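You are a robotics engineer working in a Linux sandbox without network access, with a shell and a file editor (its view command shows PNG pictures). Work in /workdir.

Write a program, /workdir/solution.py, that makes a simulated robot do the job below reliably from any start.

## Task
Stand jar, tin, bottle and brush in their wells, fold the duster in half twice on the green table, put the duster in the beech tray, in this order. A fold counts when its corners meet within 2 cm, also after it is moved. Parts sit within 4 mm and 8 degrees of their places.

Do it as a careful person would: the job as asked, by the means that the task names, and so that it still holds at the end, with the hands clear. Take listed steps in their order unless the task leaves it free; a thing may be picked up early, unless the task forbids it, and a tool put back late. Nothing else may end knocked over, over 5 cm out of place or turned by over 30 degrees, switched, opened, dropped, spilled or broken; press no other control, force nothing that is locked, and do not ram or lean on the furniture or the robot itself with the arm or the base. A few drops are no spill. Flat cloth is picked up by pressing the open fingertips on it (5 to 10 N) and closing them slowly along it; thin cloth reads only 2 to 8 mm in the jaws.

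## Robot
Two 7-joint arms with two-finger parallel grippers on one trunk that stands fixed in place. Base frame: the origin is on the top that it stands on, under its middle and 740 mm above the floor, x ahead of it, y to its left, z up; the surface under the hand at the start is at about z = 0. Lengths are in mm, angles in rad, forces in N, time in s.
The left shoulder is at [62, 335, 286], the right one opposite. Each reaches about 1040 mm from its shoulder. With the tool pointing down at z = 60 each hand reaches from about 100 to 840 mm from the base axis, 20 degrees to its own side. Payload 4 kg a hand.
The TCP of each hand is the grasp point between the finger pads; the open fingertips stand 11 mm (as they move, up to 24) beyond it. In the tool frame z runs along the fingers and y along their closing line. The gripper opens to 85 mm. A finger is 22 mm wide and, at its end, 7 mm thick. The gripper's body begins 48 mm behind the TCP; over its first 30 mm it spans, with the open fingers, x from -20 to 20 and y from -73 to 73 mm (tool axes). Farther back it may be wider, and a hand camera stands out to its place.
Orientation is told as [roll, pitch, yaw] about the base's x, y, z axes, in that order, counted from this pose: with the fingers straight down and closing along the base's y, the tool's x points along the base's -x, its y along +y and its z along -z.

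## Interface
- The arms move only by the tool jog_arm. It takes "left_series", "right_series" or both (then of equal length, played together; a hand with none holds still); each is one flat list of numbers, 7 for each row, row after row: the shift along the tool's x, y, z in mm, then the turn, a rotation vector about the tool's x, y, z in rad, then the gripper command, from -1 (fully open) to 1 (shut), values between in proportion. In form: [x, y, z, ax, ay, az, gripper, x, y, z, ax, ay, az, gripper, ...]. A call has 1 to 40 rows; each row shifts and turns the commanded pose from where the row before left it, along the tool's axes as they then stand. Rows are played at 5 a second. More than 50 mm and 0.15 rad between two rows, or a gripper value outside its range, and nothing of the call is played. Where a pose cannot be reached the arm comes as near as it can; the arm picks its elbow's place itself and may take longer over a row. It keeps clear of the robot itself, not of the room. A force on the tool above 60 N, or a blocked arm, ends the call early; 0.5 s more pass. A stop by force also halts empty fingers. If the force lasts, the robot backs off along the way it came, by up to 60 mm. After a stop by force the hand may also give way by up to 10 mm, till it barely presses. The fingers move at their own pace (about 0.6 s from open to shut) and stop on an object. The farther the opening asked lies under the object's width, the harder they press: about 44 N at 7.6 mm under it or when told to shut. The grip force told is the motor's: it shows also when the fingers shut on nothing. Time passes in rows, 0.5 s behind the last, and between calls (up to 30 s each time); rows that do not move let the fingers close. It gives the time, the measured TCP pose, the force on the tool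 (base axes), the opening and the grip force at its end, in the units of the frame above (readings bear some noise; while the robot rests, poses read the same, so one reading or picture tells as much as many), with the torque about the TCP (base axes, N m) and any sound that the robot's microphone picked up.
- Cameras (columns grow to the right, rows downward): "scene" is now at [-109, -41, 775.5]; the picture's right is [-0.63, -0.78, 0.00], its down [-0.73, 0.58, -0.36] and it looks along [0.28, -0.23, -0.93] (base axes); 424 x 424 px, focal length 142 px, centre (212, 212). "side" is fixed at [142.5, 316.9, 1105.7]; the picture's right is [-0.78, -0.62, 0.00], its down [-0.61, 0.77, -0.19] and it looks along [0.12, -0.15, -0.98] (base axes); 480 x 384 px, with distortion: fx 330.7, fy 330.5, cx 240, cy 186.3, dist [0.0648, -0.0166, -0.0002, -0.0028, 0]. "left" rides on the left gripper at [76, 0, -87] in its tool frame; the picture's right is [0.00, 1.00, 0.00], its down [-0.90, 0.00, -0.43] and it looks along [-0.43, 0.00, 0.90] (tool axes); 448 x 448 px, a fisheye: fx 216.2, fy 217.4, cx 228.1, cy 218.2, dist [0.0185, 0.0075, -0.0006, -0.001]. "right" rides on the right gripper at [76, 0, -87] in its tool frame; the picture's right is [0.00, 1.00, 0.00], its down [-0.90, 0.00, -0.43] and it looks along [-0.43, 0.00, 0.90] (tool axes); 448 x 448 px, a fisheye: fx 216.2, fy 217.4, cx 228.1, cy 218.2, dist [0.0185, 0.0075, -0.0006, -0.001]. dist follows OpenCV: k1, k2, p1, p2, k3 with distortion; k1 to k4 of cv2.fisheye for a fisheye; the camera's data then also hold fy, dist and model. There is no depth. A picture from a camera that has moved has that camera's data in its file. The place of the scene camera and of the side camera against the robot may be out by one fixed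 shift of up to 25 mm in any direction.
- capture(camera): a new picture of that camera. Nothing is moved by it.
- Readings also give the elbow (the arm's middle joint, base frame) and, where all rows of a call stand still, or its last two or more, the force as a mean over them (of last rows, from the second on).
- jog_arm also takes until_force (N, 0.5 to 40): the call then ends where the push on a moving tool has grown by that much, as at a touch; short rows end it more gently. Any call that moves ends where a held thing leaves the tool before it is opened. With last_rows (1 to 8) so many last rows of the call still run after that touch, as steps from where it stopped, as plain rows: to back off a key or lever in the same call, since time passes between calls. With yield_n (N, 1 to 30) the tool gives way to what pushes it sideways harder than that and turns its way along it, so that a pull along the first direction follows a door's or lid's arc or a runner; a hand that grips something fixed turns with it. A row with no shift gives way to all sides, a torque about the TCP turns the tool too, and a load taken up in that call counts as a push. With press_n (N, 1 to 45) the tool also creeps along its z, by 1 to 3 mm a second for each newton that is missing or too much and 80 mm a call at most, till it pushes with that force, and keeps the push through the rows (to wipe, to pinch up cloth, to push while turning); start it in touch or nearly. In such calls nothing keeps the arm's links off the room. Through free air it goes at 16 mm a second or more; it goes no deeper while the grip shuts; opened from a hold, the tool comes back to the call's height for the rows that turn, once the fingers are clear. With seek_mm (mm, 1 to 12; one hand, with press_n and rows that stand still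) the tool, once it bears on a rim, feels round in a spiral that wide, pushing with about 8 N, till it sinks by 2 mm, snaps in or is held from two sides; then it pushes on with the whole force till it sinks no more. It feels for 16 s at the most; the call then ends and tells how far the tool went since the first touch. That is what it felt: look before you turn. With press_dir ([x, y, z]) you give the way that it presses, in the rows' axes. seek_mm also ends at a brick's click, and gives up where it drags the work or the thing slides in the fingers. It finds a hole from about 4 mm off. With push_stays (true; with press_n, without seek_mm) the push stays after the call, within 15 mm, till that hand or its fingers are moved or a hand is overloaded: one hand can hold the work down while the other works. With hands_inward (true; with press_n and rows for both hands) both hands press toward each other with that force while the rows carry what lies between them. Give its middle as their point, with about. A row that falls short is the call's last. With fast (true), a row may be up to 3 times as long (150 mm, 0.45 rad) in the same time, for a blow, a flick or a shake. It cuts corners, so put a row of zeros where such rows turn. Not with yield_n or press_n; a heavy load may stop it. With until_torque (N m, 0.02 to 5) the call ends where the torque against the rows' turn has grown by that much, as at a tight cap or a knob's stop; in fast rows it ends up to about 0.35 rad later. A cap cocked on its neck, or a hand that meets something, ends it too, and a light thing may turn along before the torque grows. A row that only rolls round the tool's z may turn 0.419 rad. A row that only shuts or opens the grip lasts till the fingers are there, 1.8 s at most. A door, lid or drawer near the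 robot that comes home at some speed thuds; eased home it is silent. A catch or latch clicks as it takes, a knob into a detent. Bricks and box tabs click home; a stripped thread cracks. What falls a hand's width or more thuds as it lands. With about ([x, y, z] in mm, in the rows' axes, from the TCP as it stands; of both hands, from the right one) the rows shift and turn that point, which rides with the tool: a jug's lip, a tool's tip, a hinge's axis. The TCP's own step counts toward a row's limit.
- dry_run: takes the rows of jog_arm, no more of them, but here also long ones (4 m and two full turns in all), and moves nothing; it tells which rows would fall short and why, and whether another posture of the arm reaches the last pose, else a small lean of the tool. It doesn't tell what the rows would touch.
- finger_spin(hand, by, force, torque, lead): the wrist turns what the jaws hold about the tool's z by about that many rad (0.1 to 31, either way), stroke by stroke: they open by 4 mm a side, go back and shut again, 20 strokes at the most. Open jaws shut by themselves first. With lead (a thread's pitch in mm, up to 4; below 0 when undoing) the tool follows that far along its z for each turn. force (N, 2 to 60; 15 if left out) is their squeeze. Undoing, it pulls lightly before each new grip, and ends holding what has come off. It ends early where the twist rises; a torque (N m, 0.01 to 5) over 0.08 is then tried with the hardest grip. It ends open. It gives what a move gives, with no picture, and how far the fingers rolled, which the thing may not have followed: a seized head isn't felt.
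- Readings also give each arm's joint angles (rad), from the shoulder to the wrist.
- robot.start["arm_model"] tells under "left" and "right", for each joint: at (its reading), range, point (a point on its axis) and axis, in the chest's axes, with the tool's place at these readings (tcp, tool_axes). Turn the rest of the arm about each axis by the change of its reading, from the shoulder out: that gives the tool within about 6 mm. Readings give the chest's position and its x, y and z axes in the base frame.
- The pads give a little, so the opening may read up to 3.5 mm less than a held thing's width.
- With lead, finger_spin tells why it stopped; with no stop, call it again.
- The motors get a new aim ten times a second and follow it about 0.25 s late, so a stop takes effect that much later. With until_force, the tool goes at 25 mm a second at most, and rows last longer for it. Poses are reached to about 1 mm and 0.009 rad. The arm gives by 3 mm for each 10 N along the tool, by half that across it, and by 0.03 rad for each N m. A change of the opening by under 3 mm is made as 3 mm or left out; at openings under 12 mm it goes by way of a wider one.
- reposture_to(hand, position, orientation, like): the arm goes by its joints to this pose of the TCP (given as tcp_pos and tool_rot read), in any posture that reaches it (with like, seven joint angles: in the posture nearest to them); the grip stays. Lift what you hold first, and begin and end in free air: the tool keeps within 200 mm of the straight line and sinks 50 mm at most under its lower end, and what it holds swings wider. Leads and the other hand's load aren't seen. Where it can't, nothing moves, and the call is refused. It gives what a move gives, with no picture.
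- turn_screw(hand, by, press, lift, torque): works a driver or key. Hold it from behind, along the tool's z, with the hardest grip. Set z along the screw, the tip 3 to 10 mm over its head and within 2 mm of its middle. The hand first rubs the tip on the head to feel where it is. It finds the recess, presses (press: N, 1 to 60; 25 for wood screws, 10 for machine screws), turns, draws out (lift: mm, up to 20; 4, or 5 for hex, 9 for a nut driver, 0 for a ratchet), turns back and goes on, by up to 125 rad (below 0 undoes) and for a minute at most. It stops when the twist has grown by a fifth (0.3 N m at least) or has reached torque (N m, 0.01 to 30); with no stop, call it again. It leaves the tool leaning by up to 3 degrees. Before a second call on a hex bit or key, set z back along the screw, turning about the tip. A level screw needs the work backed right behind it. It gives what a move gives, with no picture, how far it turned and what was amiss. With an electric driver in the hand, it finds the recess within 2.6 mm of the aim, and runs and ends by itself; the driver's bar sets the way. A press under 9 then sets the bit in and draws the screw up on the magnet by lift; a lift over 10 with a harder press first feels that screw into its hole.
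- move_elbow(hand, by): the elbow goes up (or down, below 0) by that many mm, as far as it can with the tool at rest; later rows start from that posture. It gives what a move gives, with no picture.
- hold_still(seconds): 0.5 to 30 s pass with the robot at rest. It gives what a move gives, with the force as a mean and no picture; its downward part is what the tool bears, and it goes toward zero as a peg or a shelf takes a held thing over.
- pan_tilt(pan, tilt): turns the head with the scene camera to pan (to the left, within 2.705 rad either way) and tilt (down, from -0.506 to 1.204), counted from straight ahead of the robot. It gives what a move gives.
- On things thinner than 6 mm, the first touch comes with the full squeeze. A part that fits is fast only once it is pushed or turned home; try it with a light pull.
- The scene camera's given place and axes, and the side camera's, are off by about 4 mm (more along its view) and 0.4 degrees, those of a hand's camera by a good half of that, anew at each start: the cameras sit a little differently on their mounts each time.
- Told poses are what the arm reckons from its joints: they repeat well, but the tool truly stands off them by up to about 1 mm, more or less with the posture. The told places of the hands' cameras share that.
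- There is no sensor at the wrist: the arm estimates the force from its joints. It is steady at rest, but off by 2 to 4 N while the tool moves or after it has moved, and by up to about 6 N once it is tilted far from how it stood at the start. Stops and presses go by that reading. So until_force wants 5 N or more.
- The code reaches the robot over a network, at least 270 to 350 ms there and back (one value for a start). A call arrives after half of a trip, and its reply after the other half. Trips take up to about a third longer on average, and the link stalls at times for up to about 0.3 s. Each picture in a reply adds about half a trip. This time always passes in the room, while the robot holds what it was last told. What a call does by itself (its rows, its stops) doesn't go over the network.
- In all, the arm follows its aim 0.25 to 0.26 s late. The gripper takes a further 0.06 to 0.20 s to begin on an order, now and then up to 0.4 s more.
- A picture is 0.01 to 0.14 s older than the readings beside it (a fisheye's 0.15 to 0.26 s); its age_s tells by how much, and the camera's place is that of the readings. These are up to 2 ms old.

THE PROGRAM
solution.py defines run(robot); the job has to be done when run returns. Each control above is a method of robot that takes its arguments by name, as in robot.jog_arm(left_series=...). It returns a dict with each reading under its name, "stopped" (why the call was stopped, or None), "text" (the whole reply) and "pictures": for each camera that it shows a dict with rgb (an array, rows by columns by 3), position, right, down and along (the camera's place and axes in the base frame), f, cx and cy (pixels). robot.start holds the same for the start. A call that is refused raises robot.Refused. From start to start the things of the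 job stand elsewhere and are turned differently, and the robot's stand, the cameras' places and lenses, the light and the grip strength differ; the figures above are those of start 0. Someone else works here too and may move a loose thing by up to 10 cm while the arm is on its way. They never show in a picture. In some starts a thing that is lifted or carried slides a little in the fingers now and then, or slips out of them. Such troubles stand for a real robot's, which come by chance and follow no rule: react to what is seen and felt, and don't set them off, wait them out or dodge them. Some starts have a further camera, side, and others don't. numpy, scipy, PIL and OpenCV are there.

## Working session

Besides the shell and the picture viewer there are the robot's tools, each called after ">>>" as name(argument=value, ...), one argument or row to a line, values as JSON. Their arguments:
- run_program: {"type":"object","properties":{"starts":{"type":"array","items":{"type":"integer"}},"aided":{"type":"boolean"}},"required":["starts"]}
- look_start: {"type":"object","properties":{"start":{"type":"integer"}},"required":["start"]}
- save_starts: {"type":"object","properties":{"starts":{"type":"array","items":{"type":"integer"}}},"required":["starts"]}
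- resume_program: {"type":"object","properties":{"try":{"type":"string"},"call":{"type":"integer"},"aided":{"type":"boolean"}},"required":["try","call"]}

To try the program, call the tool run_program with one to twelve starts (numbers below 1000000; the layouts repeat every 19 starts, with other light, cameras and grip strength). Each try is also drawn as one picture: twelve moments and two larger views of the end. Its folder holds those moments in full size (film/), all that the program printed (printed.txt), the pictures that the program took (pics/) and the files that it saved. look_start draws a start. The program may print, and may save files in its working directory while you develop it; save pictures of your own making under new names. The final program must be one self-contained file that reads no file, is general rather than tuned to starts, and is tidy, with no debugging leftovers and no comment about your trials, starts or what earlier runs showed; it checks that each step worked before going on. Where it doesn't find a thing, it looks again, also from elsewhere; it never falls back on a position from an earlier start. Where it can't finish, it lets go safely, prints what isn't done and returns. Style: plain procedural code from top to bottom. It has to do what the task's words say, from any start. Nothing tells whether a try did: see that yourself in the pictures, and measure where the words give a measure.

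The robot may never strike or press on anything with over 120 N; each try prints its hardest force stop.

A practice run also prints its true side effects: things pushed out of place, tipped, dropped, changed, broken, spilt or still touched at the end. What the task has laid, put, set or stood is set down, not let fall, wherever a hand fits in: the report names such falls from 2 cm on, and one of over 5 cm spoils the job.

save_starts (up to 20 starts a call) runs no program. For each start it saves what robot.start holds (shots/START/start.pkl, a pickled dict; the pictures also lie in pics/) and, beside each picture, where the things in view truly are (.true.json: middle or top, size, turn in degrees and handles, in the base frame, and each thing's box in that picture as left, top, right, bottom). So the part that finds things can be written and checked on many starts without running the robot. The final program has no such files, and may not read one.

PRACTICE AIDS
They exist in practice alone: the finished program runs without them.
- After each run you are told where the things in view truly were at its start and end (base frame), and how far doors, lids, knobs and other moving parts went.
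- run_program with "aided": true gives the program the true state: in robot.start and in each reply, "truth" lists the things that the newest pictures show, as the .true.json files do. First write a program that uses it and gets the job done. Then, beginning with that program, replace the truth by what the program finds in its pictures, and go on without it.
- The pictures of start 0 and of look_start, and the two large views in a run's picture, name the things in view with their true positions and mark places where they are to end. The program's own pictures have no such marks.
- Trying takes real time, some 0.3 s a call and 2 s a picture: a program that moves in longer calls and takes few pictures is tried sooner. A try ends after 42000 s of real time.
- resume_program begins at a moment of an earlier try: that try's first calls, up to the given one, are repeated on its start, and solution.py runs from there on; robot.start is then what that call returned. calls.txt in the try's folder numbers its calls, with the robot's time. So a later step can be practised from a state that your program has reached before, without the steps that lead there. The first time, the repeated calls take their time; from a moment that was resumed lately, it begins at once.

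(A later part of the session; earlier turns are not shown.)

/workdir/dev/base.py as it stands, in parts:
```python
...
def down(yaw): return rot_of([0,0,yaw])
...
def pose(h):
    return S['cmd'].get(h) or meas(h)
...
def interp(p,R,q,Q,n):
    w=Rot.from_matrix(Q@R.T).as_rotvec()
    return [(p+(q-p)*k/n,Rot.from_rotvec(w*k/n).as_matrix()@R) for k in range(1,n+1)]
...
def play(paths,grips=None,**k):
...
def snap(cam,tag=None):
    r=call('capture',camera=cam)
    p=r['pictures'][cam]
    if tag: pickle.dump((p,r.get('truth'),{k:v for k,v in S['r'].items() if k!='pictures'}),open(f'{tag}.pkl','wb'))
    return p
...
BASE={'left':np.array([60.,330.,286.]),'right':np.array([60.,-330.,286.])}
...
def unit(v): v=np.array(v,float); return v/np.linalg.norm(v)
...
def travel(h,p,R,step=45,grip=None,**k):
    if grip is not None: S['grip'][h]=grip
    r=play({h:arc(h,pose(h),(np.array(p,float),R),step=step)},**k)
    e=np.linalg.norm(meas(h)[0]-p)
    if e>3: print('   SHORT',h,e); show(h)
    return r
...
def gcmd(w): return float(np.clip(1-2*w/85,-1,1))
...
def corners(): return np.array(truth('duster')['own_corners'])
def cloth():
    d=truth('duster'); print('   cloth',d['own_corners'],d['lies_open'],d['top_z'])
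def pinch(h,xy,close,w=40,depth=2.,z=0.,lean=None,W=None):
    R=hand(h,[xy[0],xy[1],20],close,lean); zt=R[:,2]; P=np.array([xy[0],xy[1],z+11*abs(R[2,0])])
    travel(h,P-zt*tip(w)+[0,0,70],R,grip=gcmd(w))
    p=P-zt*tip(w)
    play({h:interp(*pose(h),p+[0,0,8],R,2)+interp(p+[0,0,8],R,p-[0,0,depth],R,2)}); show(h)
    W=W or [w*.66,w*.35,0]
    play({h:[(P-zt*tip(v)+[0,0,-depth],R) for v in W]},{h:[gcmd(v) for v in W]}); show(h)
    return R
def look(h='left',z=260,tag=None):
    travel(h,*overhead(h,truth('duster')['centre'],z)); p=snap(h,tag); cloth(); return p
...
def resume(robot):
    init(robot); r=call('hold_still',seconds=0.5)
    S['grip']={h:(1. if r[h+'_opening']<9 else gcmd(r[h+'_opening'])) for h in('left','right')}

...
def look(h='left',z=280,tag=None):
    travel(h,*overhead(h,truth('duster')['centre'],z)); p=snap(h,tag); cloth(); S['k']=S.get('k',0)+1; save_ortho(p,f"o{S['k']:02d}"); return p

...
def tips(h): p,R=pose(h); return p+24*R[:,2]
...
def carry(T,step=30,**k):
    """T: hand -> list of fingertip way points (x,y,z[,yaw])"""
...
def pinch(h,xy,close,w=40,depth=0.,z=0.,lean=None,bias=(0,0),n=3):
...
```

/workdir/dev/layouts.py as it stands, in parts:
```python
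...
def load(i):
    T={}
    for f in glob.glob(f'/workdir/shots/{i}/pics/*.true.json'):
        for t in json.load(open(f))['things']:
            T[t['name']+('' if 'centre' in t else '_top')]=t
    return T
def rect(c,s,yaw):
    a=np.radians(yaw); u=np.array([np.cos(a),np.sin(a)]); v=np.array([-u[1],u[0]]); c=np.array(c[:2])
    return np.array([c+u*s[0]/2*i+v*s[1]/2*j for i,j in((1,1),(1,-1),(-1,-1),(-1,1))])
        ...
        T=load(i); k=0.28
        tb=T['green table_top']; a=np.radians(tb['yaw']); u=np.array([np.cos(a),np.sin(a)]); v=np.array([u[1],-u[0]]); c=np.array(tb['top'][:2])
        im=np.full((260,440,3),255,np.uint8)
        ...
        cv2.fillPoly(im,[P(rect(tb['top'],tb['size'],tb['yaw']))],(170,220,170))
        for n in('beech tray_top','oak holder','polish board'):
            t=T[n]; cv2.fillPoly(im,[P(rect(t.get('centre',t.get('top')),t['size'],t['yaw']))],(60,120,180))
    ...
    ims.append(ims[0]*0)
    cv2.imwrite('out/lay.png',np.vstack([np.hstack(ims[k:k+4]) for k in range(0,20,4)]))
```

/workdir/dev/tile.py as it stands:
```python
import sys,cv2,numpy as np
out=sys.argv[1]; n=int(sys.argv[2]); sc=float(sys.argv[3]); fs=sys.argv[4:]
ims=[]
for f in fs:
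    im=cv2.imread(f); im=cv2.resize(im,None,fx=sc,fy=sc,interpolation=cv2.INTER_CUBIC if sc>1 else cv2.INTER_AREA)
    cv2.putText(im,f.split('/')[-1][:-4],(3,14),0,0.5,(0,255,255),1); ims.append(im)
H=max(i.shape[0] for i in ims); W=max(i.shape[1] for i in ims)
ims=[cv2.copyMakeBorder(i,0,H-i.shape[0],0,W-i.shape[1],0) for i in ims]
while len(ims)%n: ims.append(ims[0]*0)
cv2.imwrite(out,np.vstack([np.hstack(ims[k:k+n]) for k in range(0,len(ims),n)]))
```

View /workdir/out/t.png

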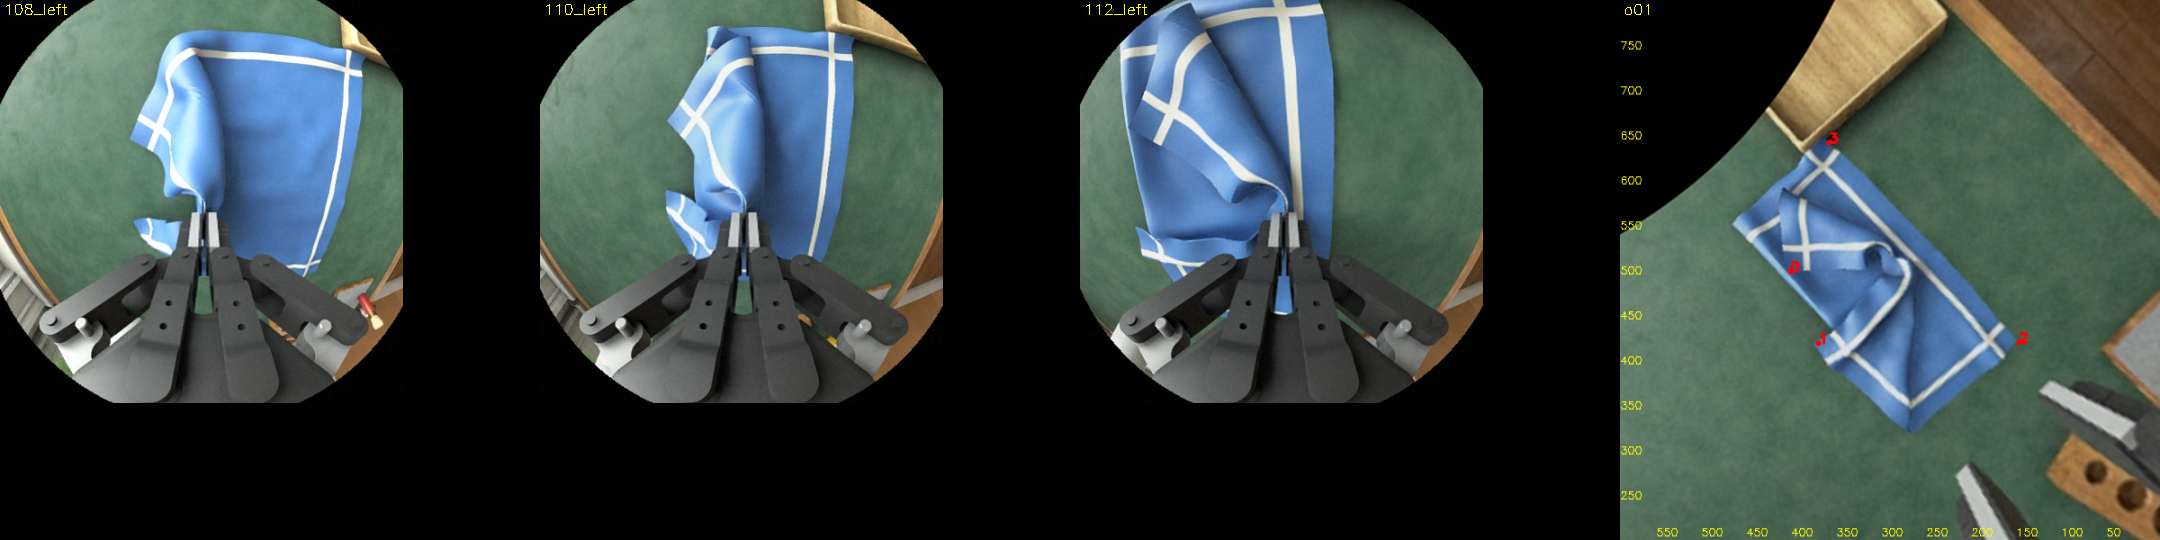

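```bash
cd /workdir; cat > dev/sites.py <<'E'
import sys; sys.path.insert(0,'/workdir/dev')
from base import *
from layouts import load,rect
def box_d(P,c,s,yaw):
    a=np.radians(yaw); u=np.array([np.cos(a),np.sin(a)]); v=np.array([-u[1],u[0]])
    d=np.stack([np.abs((P-c[:2])@u)-s[0]/2,np.abs((P-c[:2])@v)-s[1]/2],-1)
    return np.linalg.norm(np.maximum(d,0),axis=-1)+np.minimum(d.max(-1),0)
def need(h,P,z=0):
    r=np.linalg.norm(P-BASE[h][:2],axis=-1); ts=np.linspace(-1.2,1.3,51); rr=np.arange(0,1500,5.)
    d=np.hypot(rr[:,None]-333*np.sin(ts),z-286+333*np.cos(ts)); c=np.abs(ts)+np.maximum(0,270-d)+np.maximum(0,d-705)
    return np.interp(r,rr,c.min(1))+np.maximum(0,110-r)*.02
ims=[]
for i in range(19):
    T=load(i); tb=T['green table_top']; best=[]
    X,Y=np.meshgrid(np.arange(-100,800,10.),np.arange(-700,800,10.)); C=np.stack([X.ravel(),Y.ravel()],1)
    C=C[box_d(C,np.array(tb['top']),tb['size'],tb['yaw'])<-130]
    g=np.linspace(-155,155,7); G=np.array([(a,b) for a in g for b in g])
    for th in np.radians(np.arange(-90,91,5)):
        n=np.array([np.cos(th),np.sin(th)]); e=np.array([-n[1],n[0]])
        P=C[:,None]+G[:,:1]*n+G[:,1:]*e
        cl=np.minimum.reduce([box_d(P,np.array(T['beech tray_top']['top']),[205,205],T['beech tray_top']['yaw']).min(1),box_d(P,np.array(T['oak holder']['centre']),[205,68],T['oak holder']['yaw']).min(1),
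           box_d(P,np.array(T['polish board']['centre']),[210,100],T['polish board']['yaw']).min(1)+10,
           -box_d(P,np.array(tb['top']),tb['size'],tb['yaw']).max(1)+15]+[np.linalg.norm(P-np.array(b),axis=-1).min(1)-r for b,r in(((60,330),46),((60,-330),46),((-100,0),60))])
        ln=np.maximum.reduce([need('left',C+e*125+n*s*140) for s in(-1,1)]+[need('right',C-e*125+n*s*140) for s in(-1,1)])
        ob=np.minimum.reduce([np.linalg.norm(C+e*125+n*s*140-BASE['right'][:2],axis=1) for s in(-1,0,1)]+[np.linalg.norm(C-e*125+n*s*140-BASE['left'][:2],axis=1) for s in(-1,0,1)])
        sc=np.minimum(cl,40)-40*ln-np.maximum(0,140-ob)*.3
        k=sc.argmax(); best.append((sc[k],C[k],th,cl[k],ln[k],ob[k]))
    s,c,th,cl,ln,ob=max(best,key=lambda b:b[0]); print(i,c,round(np.degrees(th)),'clear',round(cl),'lean',round(ln,2),'otherbase',round(ob))
    k=0.28; a=np.radians(tb['yaw']); u=np.array([np.cos(a),np.sin(a)]); v=np.array([u[1],-u[0]]); c0=np.array(tb['top'][:2])
    im=np.full((260,440,3),255,np.uint8)
    P=lambda p:np.int32(np.round(np.stack([220-(np.array(p)[...,:2]-c0)@u*k,130-(np.array(p)[...,:2]-c0)@v*k],-1)))
    cv2.fillPoly(im,[P(rect(tb['top'],tb['size'],tb['yaw']))],(170,220,170))
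    for n in('beech tray_top','oak holder','polish board'):
        t=T[n]; cv2.fillPoly(im,[P(rect(t.get('centre',t.get('top')),t['size'],t['yaw']))],(60,120,180))
    cv2.polylines(im,[P(rect(c,[310,310],np.degrees(th)))],True,(220,100,0),2)
    cv2.line(im,tuple(P(c).tolist()),tuple(P(c+150*np.array([np.cos(th),np.sin(th)])).tolist()),(0,0,0),1)
    for s,col in(((60,330),(255,0,0)),((60,-330),(0,0,255))):
        for r in(45,245,730): cv2.circle(im,tuple(P(s).tolist()),int(r*k),col,1)
    cv2.circle(im,tuple(P((-100,0)).tolist()),int(50*k),(90,90,90),-1)
    cv2.putText(im,str(i),(2,16),0,0.6,(0,0,0),2); ims.append(im)
ims.append(ims[0]*0)
cv2.imwrite('out/lay.png',np.vstack([np.hstack(ims[k:k+4]) for k in range(0,20,4)]))
E
time python3 dev/sites.py
```

```text
0 [360. 460.] -20 clear 41 lean 0.11 otherbase 139
1 [160.  50.] -90 clear 45 lean 0.1 otherbase 142
2 [ 360. -380.] 10 clear 40 lean 0.0 otherbase 149
3 [ 330. -210.] 90 clear 45 lean 0.0 otherbase 146
4 [-30. 570.] 5 clear 48 lean 0.3 otherbase 140
5 [ 350. -230.] 80 clear 49 lean 0.0 otherbase 144
6 [ 380. -410.] 25 clear 41 lean 0.0 otherbase 143
7 [-30. 570.] 5 clear 44 lean 0.3 otherbase 140
8 [ 330. -210.] 90 clear 45 lean 0.0 otherbase 146
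9 [410. 300.] -55 clear 41 lean 0.0 otherbase 168
10 [ 350. -180.] 75 clear 40 lean 0.0 otherbase 141
11 [ 330. -210.] 90 clear 45 lean 0.0 otherbase 146
12 [ 330. -210.] 90 clear 45 lean 0.0 otherbase 146
13 [-30. 570.] 5 clear 48 lean 0.3 otherbase 140
14 [-100.  540.] 20 clear 54 lean 0.31 otherbase 141
15 [370. 160.] -50 clear 34 lean 0.0 otherbase 190
16 [390. 380.] -30 clear 41 lean 0.0 otherbase 147
17 [ 350. -180.] 75 clear 40 lean 0.0 otherbase 141
18 [350. 390.] -5 clear 44 lean 0.05 otherbase 149
real	1m5.226s
user	1m0.298s
sys	0m5.049s
```

View /workdir/out/lay.png

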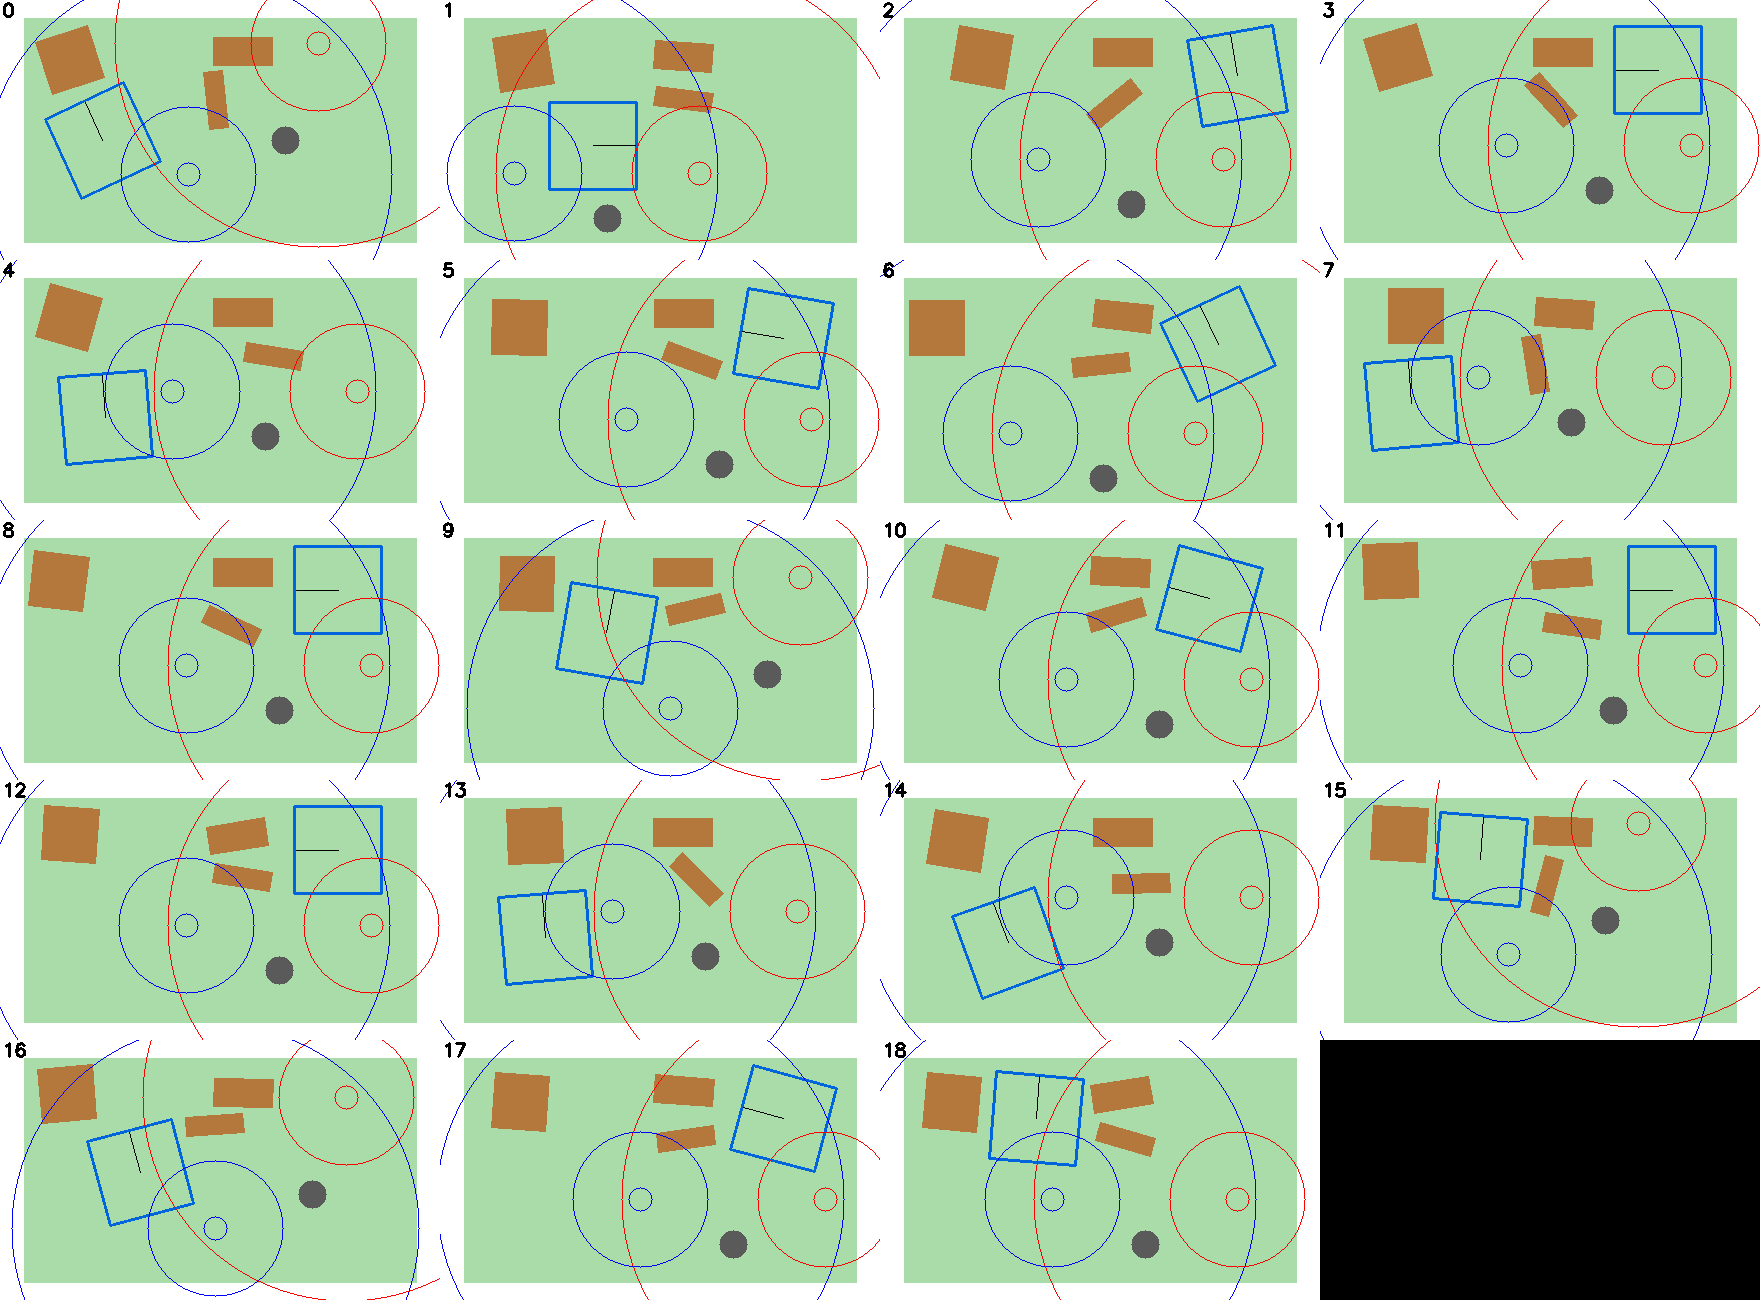

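```bash
cd /workdir; cat >> dev/base.py <<'E'
Z=np.array([0,0,1.])
def flat(p): return np.array([p[0],p[1],0.])
def ang(v): return math.atan2(v[1],v[0])
def letgo(hs,w=30,up=70):
    P={h:pose(h) for h in hs}
    play({h:[P[h]]+[(P[h][0]+Z*z,P[h][1]) for z in(2,up/3,up*2/3,up)] for h in hs},{h:[gcmd(w)]*5 for h in hs})
def gaps():
    C=corners(); print('   gaps',{f'{i}{j}':round(float(np.linalg.norm(C[i]-C[j]))) for i in range(4) for j in range(i)})
E
cat > dev/e10.py <<'E'
def run(robot):
    resume(robot)
    snap('left'); C=corners()
    e=unit(flat(C[1]-C[2])); n=np.array([e[1],-e[0],0]); print(n)
    pinch('left',(C[1]-e*22+n*24)[:2],ang(n),w=36,bias=n[:2]*16); cloth(); C=corners()
    pinch('right',(C[2]+e*22+n*24)[:2],ang(n),w=36,bias=n[:2]*16); cloth()
    t={h:flat(tips(h)) for h in BASE}
    carry({h:[t[h]+Z*10,t[h]-n*50+Z*10] for h in t}); cloth(); C=corners()
    t={h:flat(tips(h)) for h in BASE}
    g={'left':flat(C[0])-e*22-n*30,'right':flat(C[3])+e*22-n*30}
    carry({h:[t[h]+(g[h]-t[h])*s+Z*z for s,z in((.15,65),(.4,105),(.6,105),(.85,60))] for h in t},step=25); cloth(); snap('left'); snap('right')
    carry({h:[g[h]+Z*14] for h in t},step=15); cloth(); snap('left'); snap('right'); print(g)
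    letgo(list(BASE)); cloth(); gaps()
    travel('right',[300,-60,330],down(np.pi))
    look(z=220)
E
cat dev/base.py dev/e10.py > solution.py
```

```text
(no output)
```

>>> resume_program(
  try="runs/010_start9",
  call=72,
  aided=true,
)

```text
start 9: the program crashed; ended at 162 s after 8 calls; force stops 0; side effects: flannel is still touched; picture: runs/012_start9/film.png
truly, at the start (base frame, mm): oak holder middle [246.0, 18.0, 14.0], turned 58.0 degrees; beeswax jar middle [361.0, -27.0, 35.0], turned 114.0 degrees; polish tin middle [276.0, -83.0, 43.0], turned -30.0 degrees; oil bottle middle [410.0, -137.0, 15.0], turned -135.0 degrees; stubby brush middle [435.0, -33.0, 53.0], turned -133.0 degrees; duster middle [639.0, 600.0, 24.0], its own corners [[613.0, 649.0, 6.0], [717.0, 640.0, 4.0], [720.0, 562.0, 1.0], [525.0, 562.0, 11.0]], 20% lying open; green table top [230.0, 209.0, 0.0], turned 45.0 degrees; beech tray top [736.0, 378.0, 4.0], turned 44.0 degrees; polish board middle [371.0, -46.0, 4.0], turned 45.0 degrees; beech tray middle [736.0, 378.0, 13.0], turned 44.0 degrees
truly, at the end (base frame, mm): oak holder middle [246.0, 18.0, 14.0], turned 58.0 degrees; beeswax jar middle [361.0, -27.0, 35.0], turned 114.0 degrees; polish tin middle [276.0, -83.0, 43.0], turned -30.0 degrees; oil bottle middle [410.0, -137.0, 15.0], turned -135.0 degrees; stubby brush middle [435.0, -33.0, 53.0], turned -133.0 degrees; duster middle [423.0, 387.0, 2.0], its own corners [[443.0, 608.0, 1.0], [226.0, 416.0, 1.0], [400.0, 168.0, 1.0], [641.0, 369.0, 1.0]], 96% lying open; green table top [230.0, 209.0, 0.0], turned 45.0 degrees; beech tray top [768.0, 381.0, 4.0], turned 42.0 degrees; polish board middle [371.0, -46.0,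 4.0], turned 45.0 degrees; beech tray middle [768.0, 381.0, 13.0], turned 42.0 degrees
[0.75971088 0.65026101 0.        ]
    left [240.8 399.3  24.5] [239.2, 398.8, 26.2] [0.004, -0.602, 2.275] F [-0.7, -1.5, 0.7] open 35.6 ff 0.2 [-0.18, 0.84, -0.536, 2.334, 0.93, 0.916, -0.344]
    left [253.6 408.9  26. ] [252.6, 408.4, 27.6] [0.004, -0.597, 2.271] F [-1.3, -2.2, 2.0] open 1.9 ff 35.3 [-0.215, 0.833, -0.531, 2.3, 0.932, 0.935, -0.286]
['time_s: 155.9', "left joints allow a turn about the tool's z of: [3.84, -4.538]"]
   cloth [[443.0, 608.0, 1.0], [226.0, 416.0, 1.0], [400.0, 168.0, 1.0], [641.0, 369.0, 1.0]] 0.96 13.0
   RESYNC right [ 10.12731896  35.51990355 -31.50208626] ['right hand out of reach, approached as far as the arm can: row 15 (row 15: the arm would meet the other arm; short by 4.0 mm and 0.017 rad)', "right joints allow a turn about the tool's z of: [0.0, 0.0]"]
   SHORT right 48.54490268234166
    right [393.8 164.8 123.7] [393.8, 164.8, 123.7] [-0.002, 0.009, -1.159] F [0.6, 0.5, -0.1] open 36.3 ff 0.1 [0.82, 0.862, -0.318, 1.171, 0.257, 1.141, 0.845]
   RESYNC right [  9.52731896  33.31990355 -95.60208626] ['right hand out of reach, approached as far as the arm can: row 1 (row 1: the arm would meet the other arm; short by 43.0 mm and 0.122 rad)', "right joints allow a turn about the tool's z of: [0.0, 0.0]"]
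    right [394.4 167.  117.8] [394.4, 167.0, 117.8] [-0.002, 0.009, -1.14] F [-0.5, 0.4, 0.9] open 36.3 ff 0.1 [0.82, 0.874, -0.319, 1.168, 0.262, 1.134, 0.86]
Traceback (most recent call last):
  File "solution.py", line 234, in run
    pinch('right',(C[2]+e*22+n*24)[:2],ang(n),w=36,bias=n[:2]*16); cloth()
    ~~~~~^^^^^^^^^^^^^^^^^^^^^^^^^^^^^^^^^^^^^^^^^^^^^^^^^^^^^^^^
  File "solution.py", line 218, in pinch
    r=play({h:[(P-zt*tip(v)+[0,0,-depth]+B*(1-v/w),R) for v in W]},{h:[gcmd(v) for v in W]}); show(h)
  File "solution.py", line 43, in play
    r=call('jog_arm',**arg,**k)
  File "solution.py", line 16, in call
    r=getattr(S['robot'],name)(**k)
Refused: row 1 steps farther than a row can; nothing moved
```

```bash
cd /workdir; d=$(ls -d runs/* | tail -n 1); python3 dev/tile.py out/t.png 3 1 $(ls $d/pics/*.png | tail -n 5|head -n 4) $d/o*.png
```

```text
[ WARN:0@0.019] global loadsave.cpp:275 findDecoder imread_('runs/012_start9/o*.png'): can't open/read file: check file path/integrity
Traceback (most recent call last):
  File "/workdir/dev/tile.py", line 5, in <module>
    im=cv2.imread(f); im=cv2.resize(im,None,fx=sc,fy=sc,interpolation=cv2.INTER_CUBIC if sc>1 else cv2.INTER_AREA)
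                         ~~~~~~~~~~^^^^^^^^^^^^^^^^^^^^^^^^^^^^^^^^^^^^^^^^^^^^^^^^^^^^^^^^^^^^^^^^^^^^^^^^^^^^^^^
cv2.error: OpenCV(4.12.0) /io/opencv/modules/imgproc/src/resize.cpp:4208: error: (-215:Assertion failed) !ssize.empty() in function 'resize'
```

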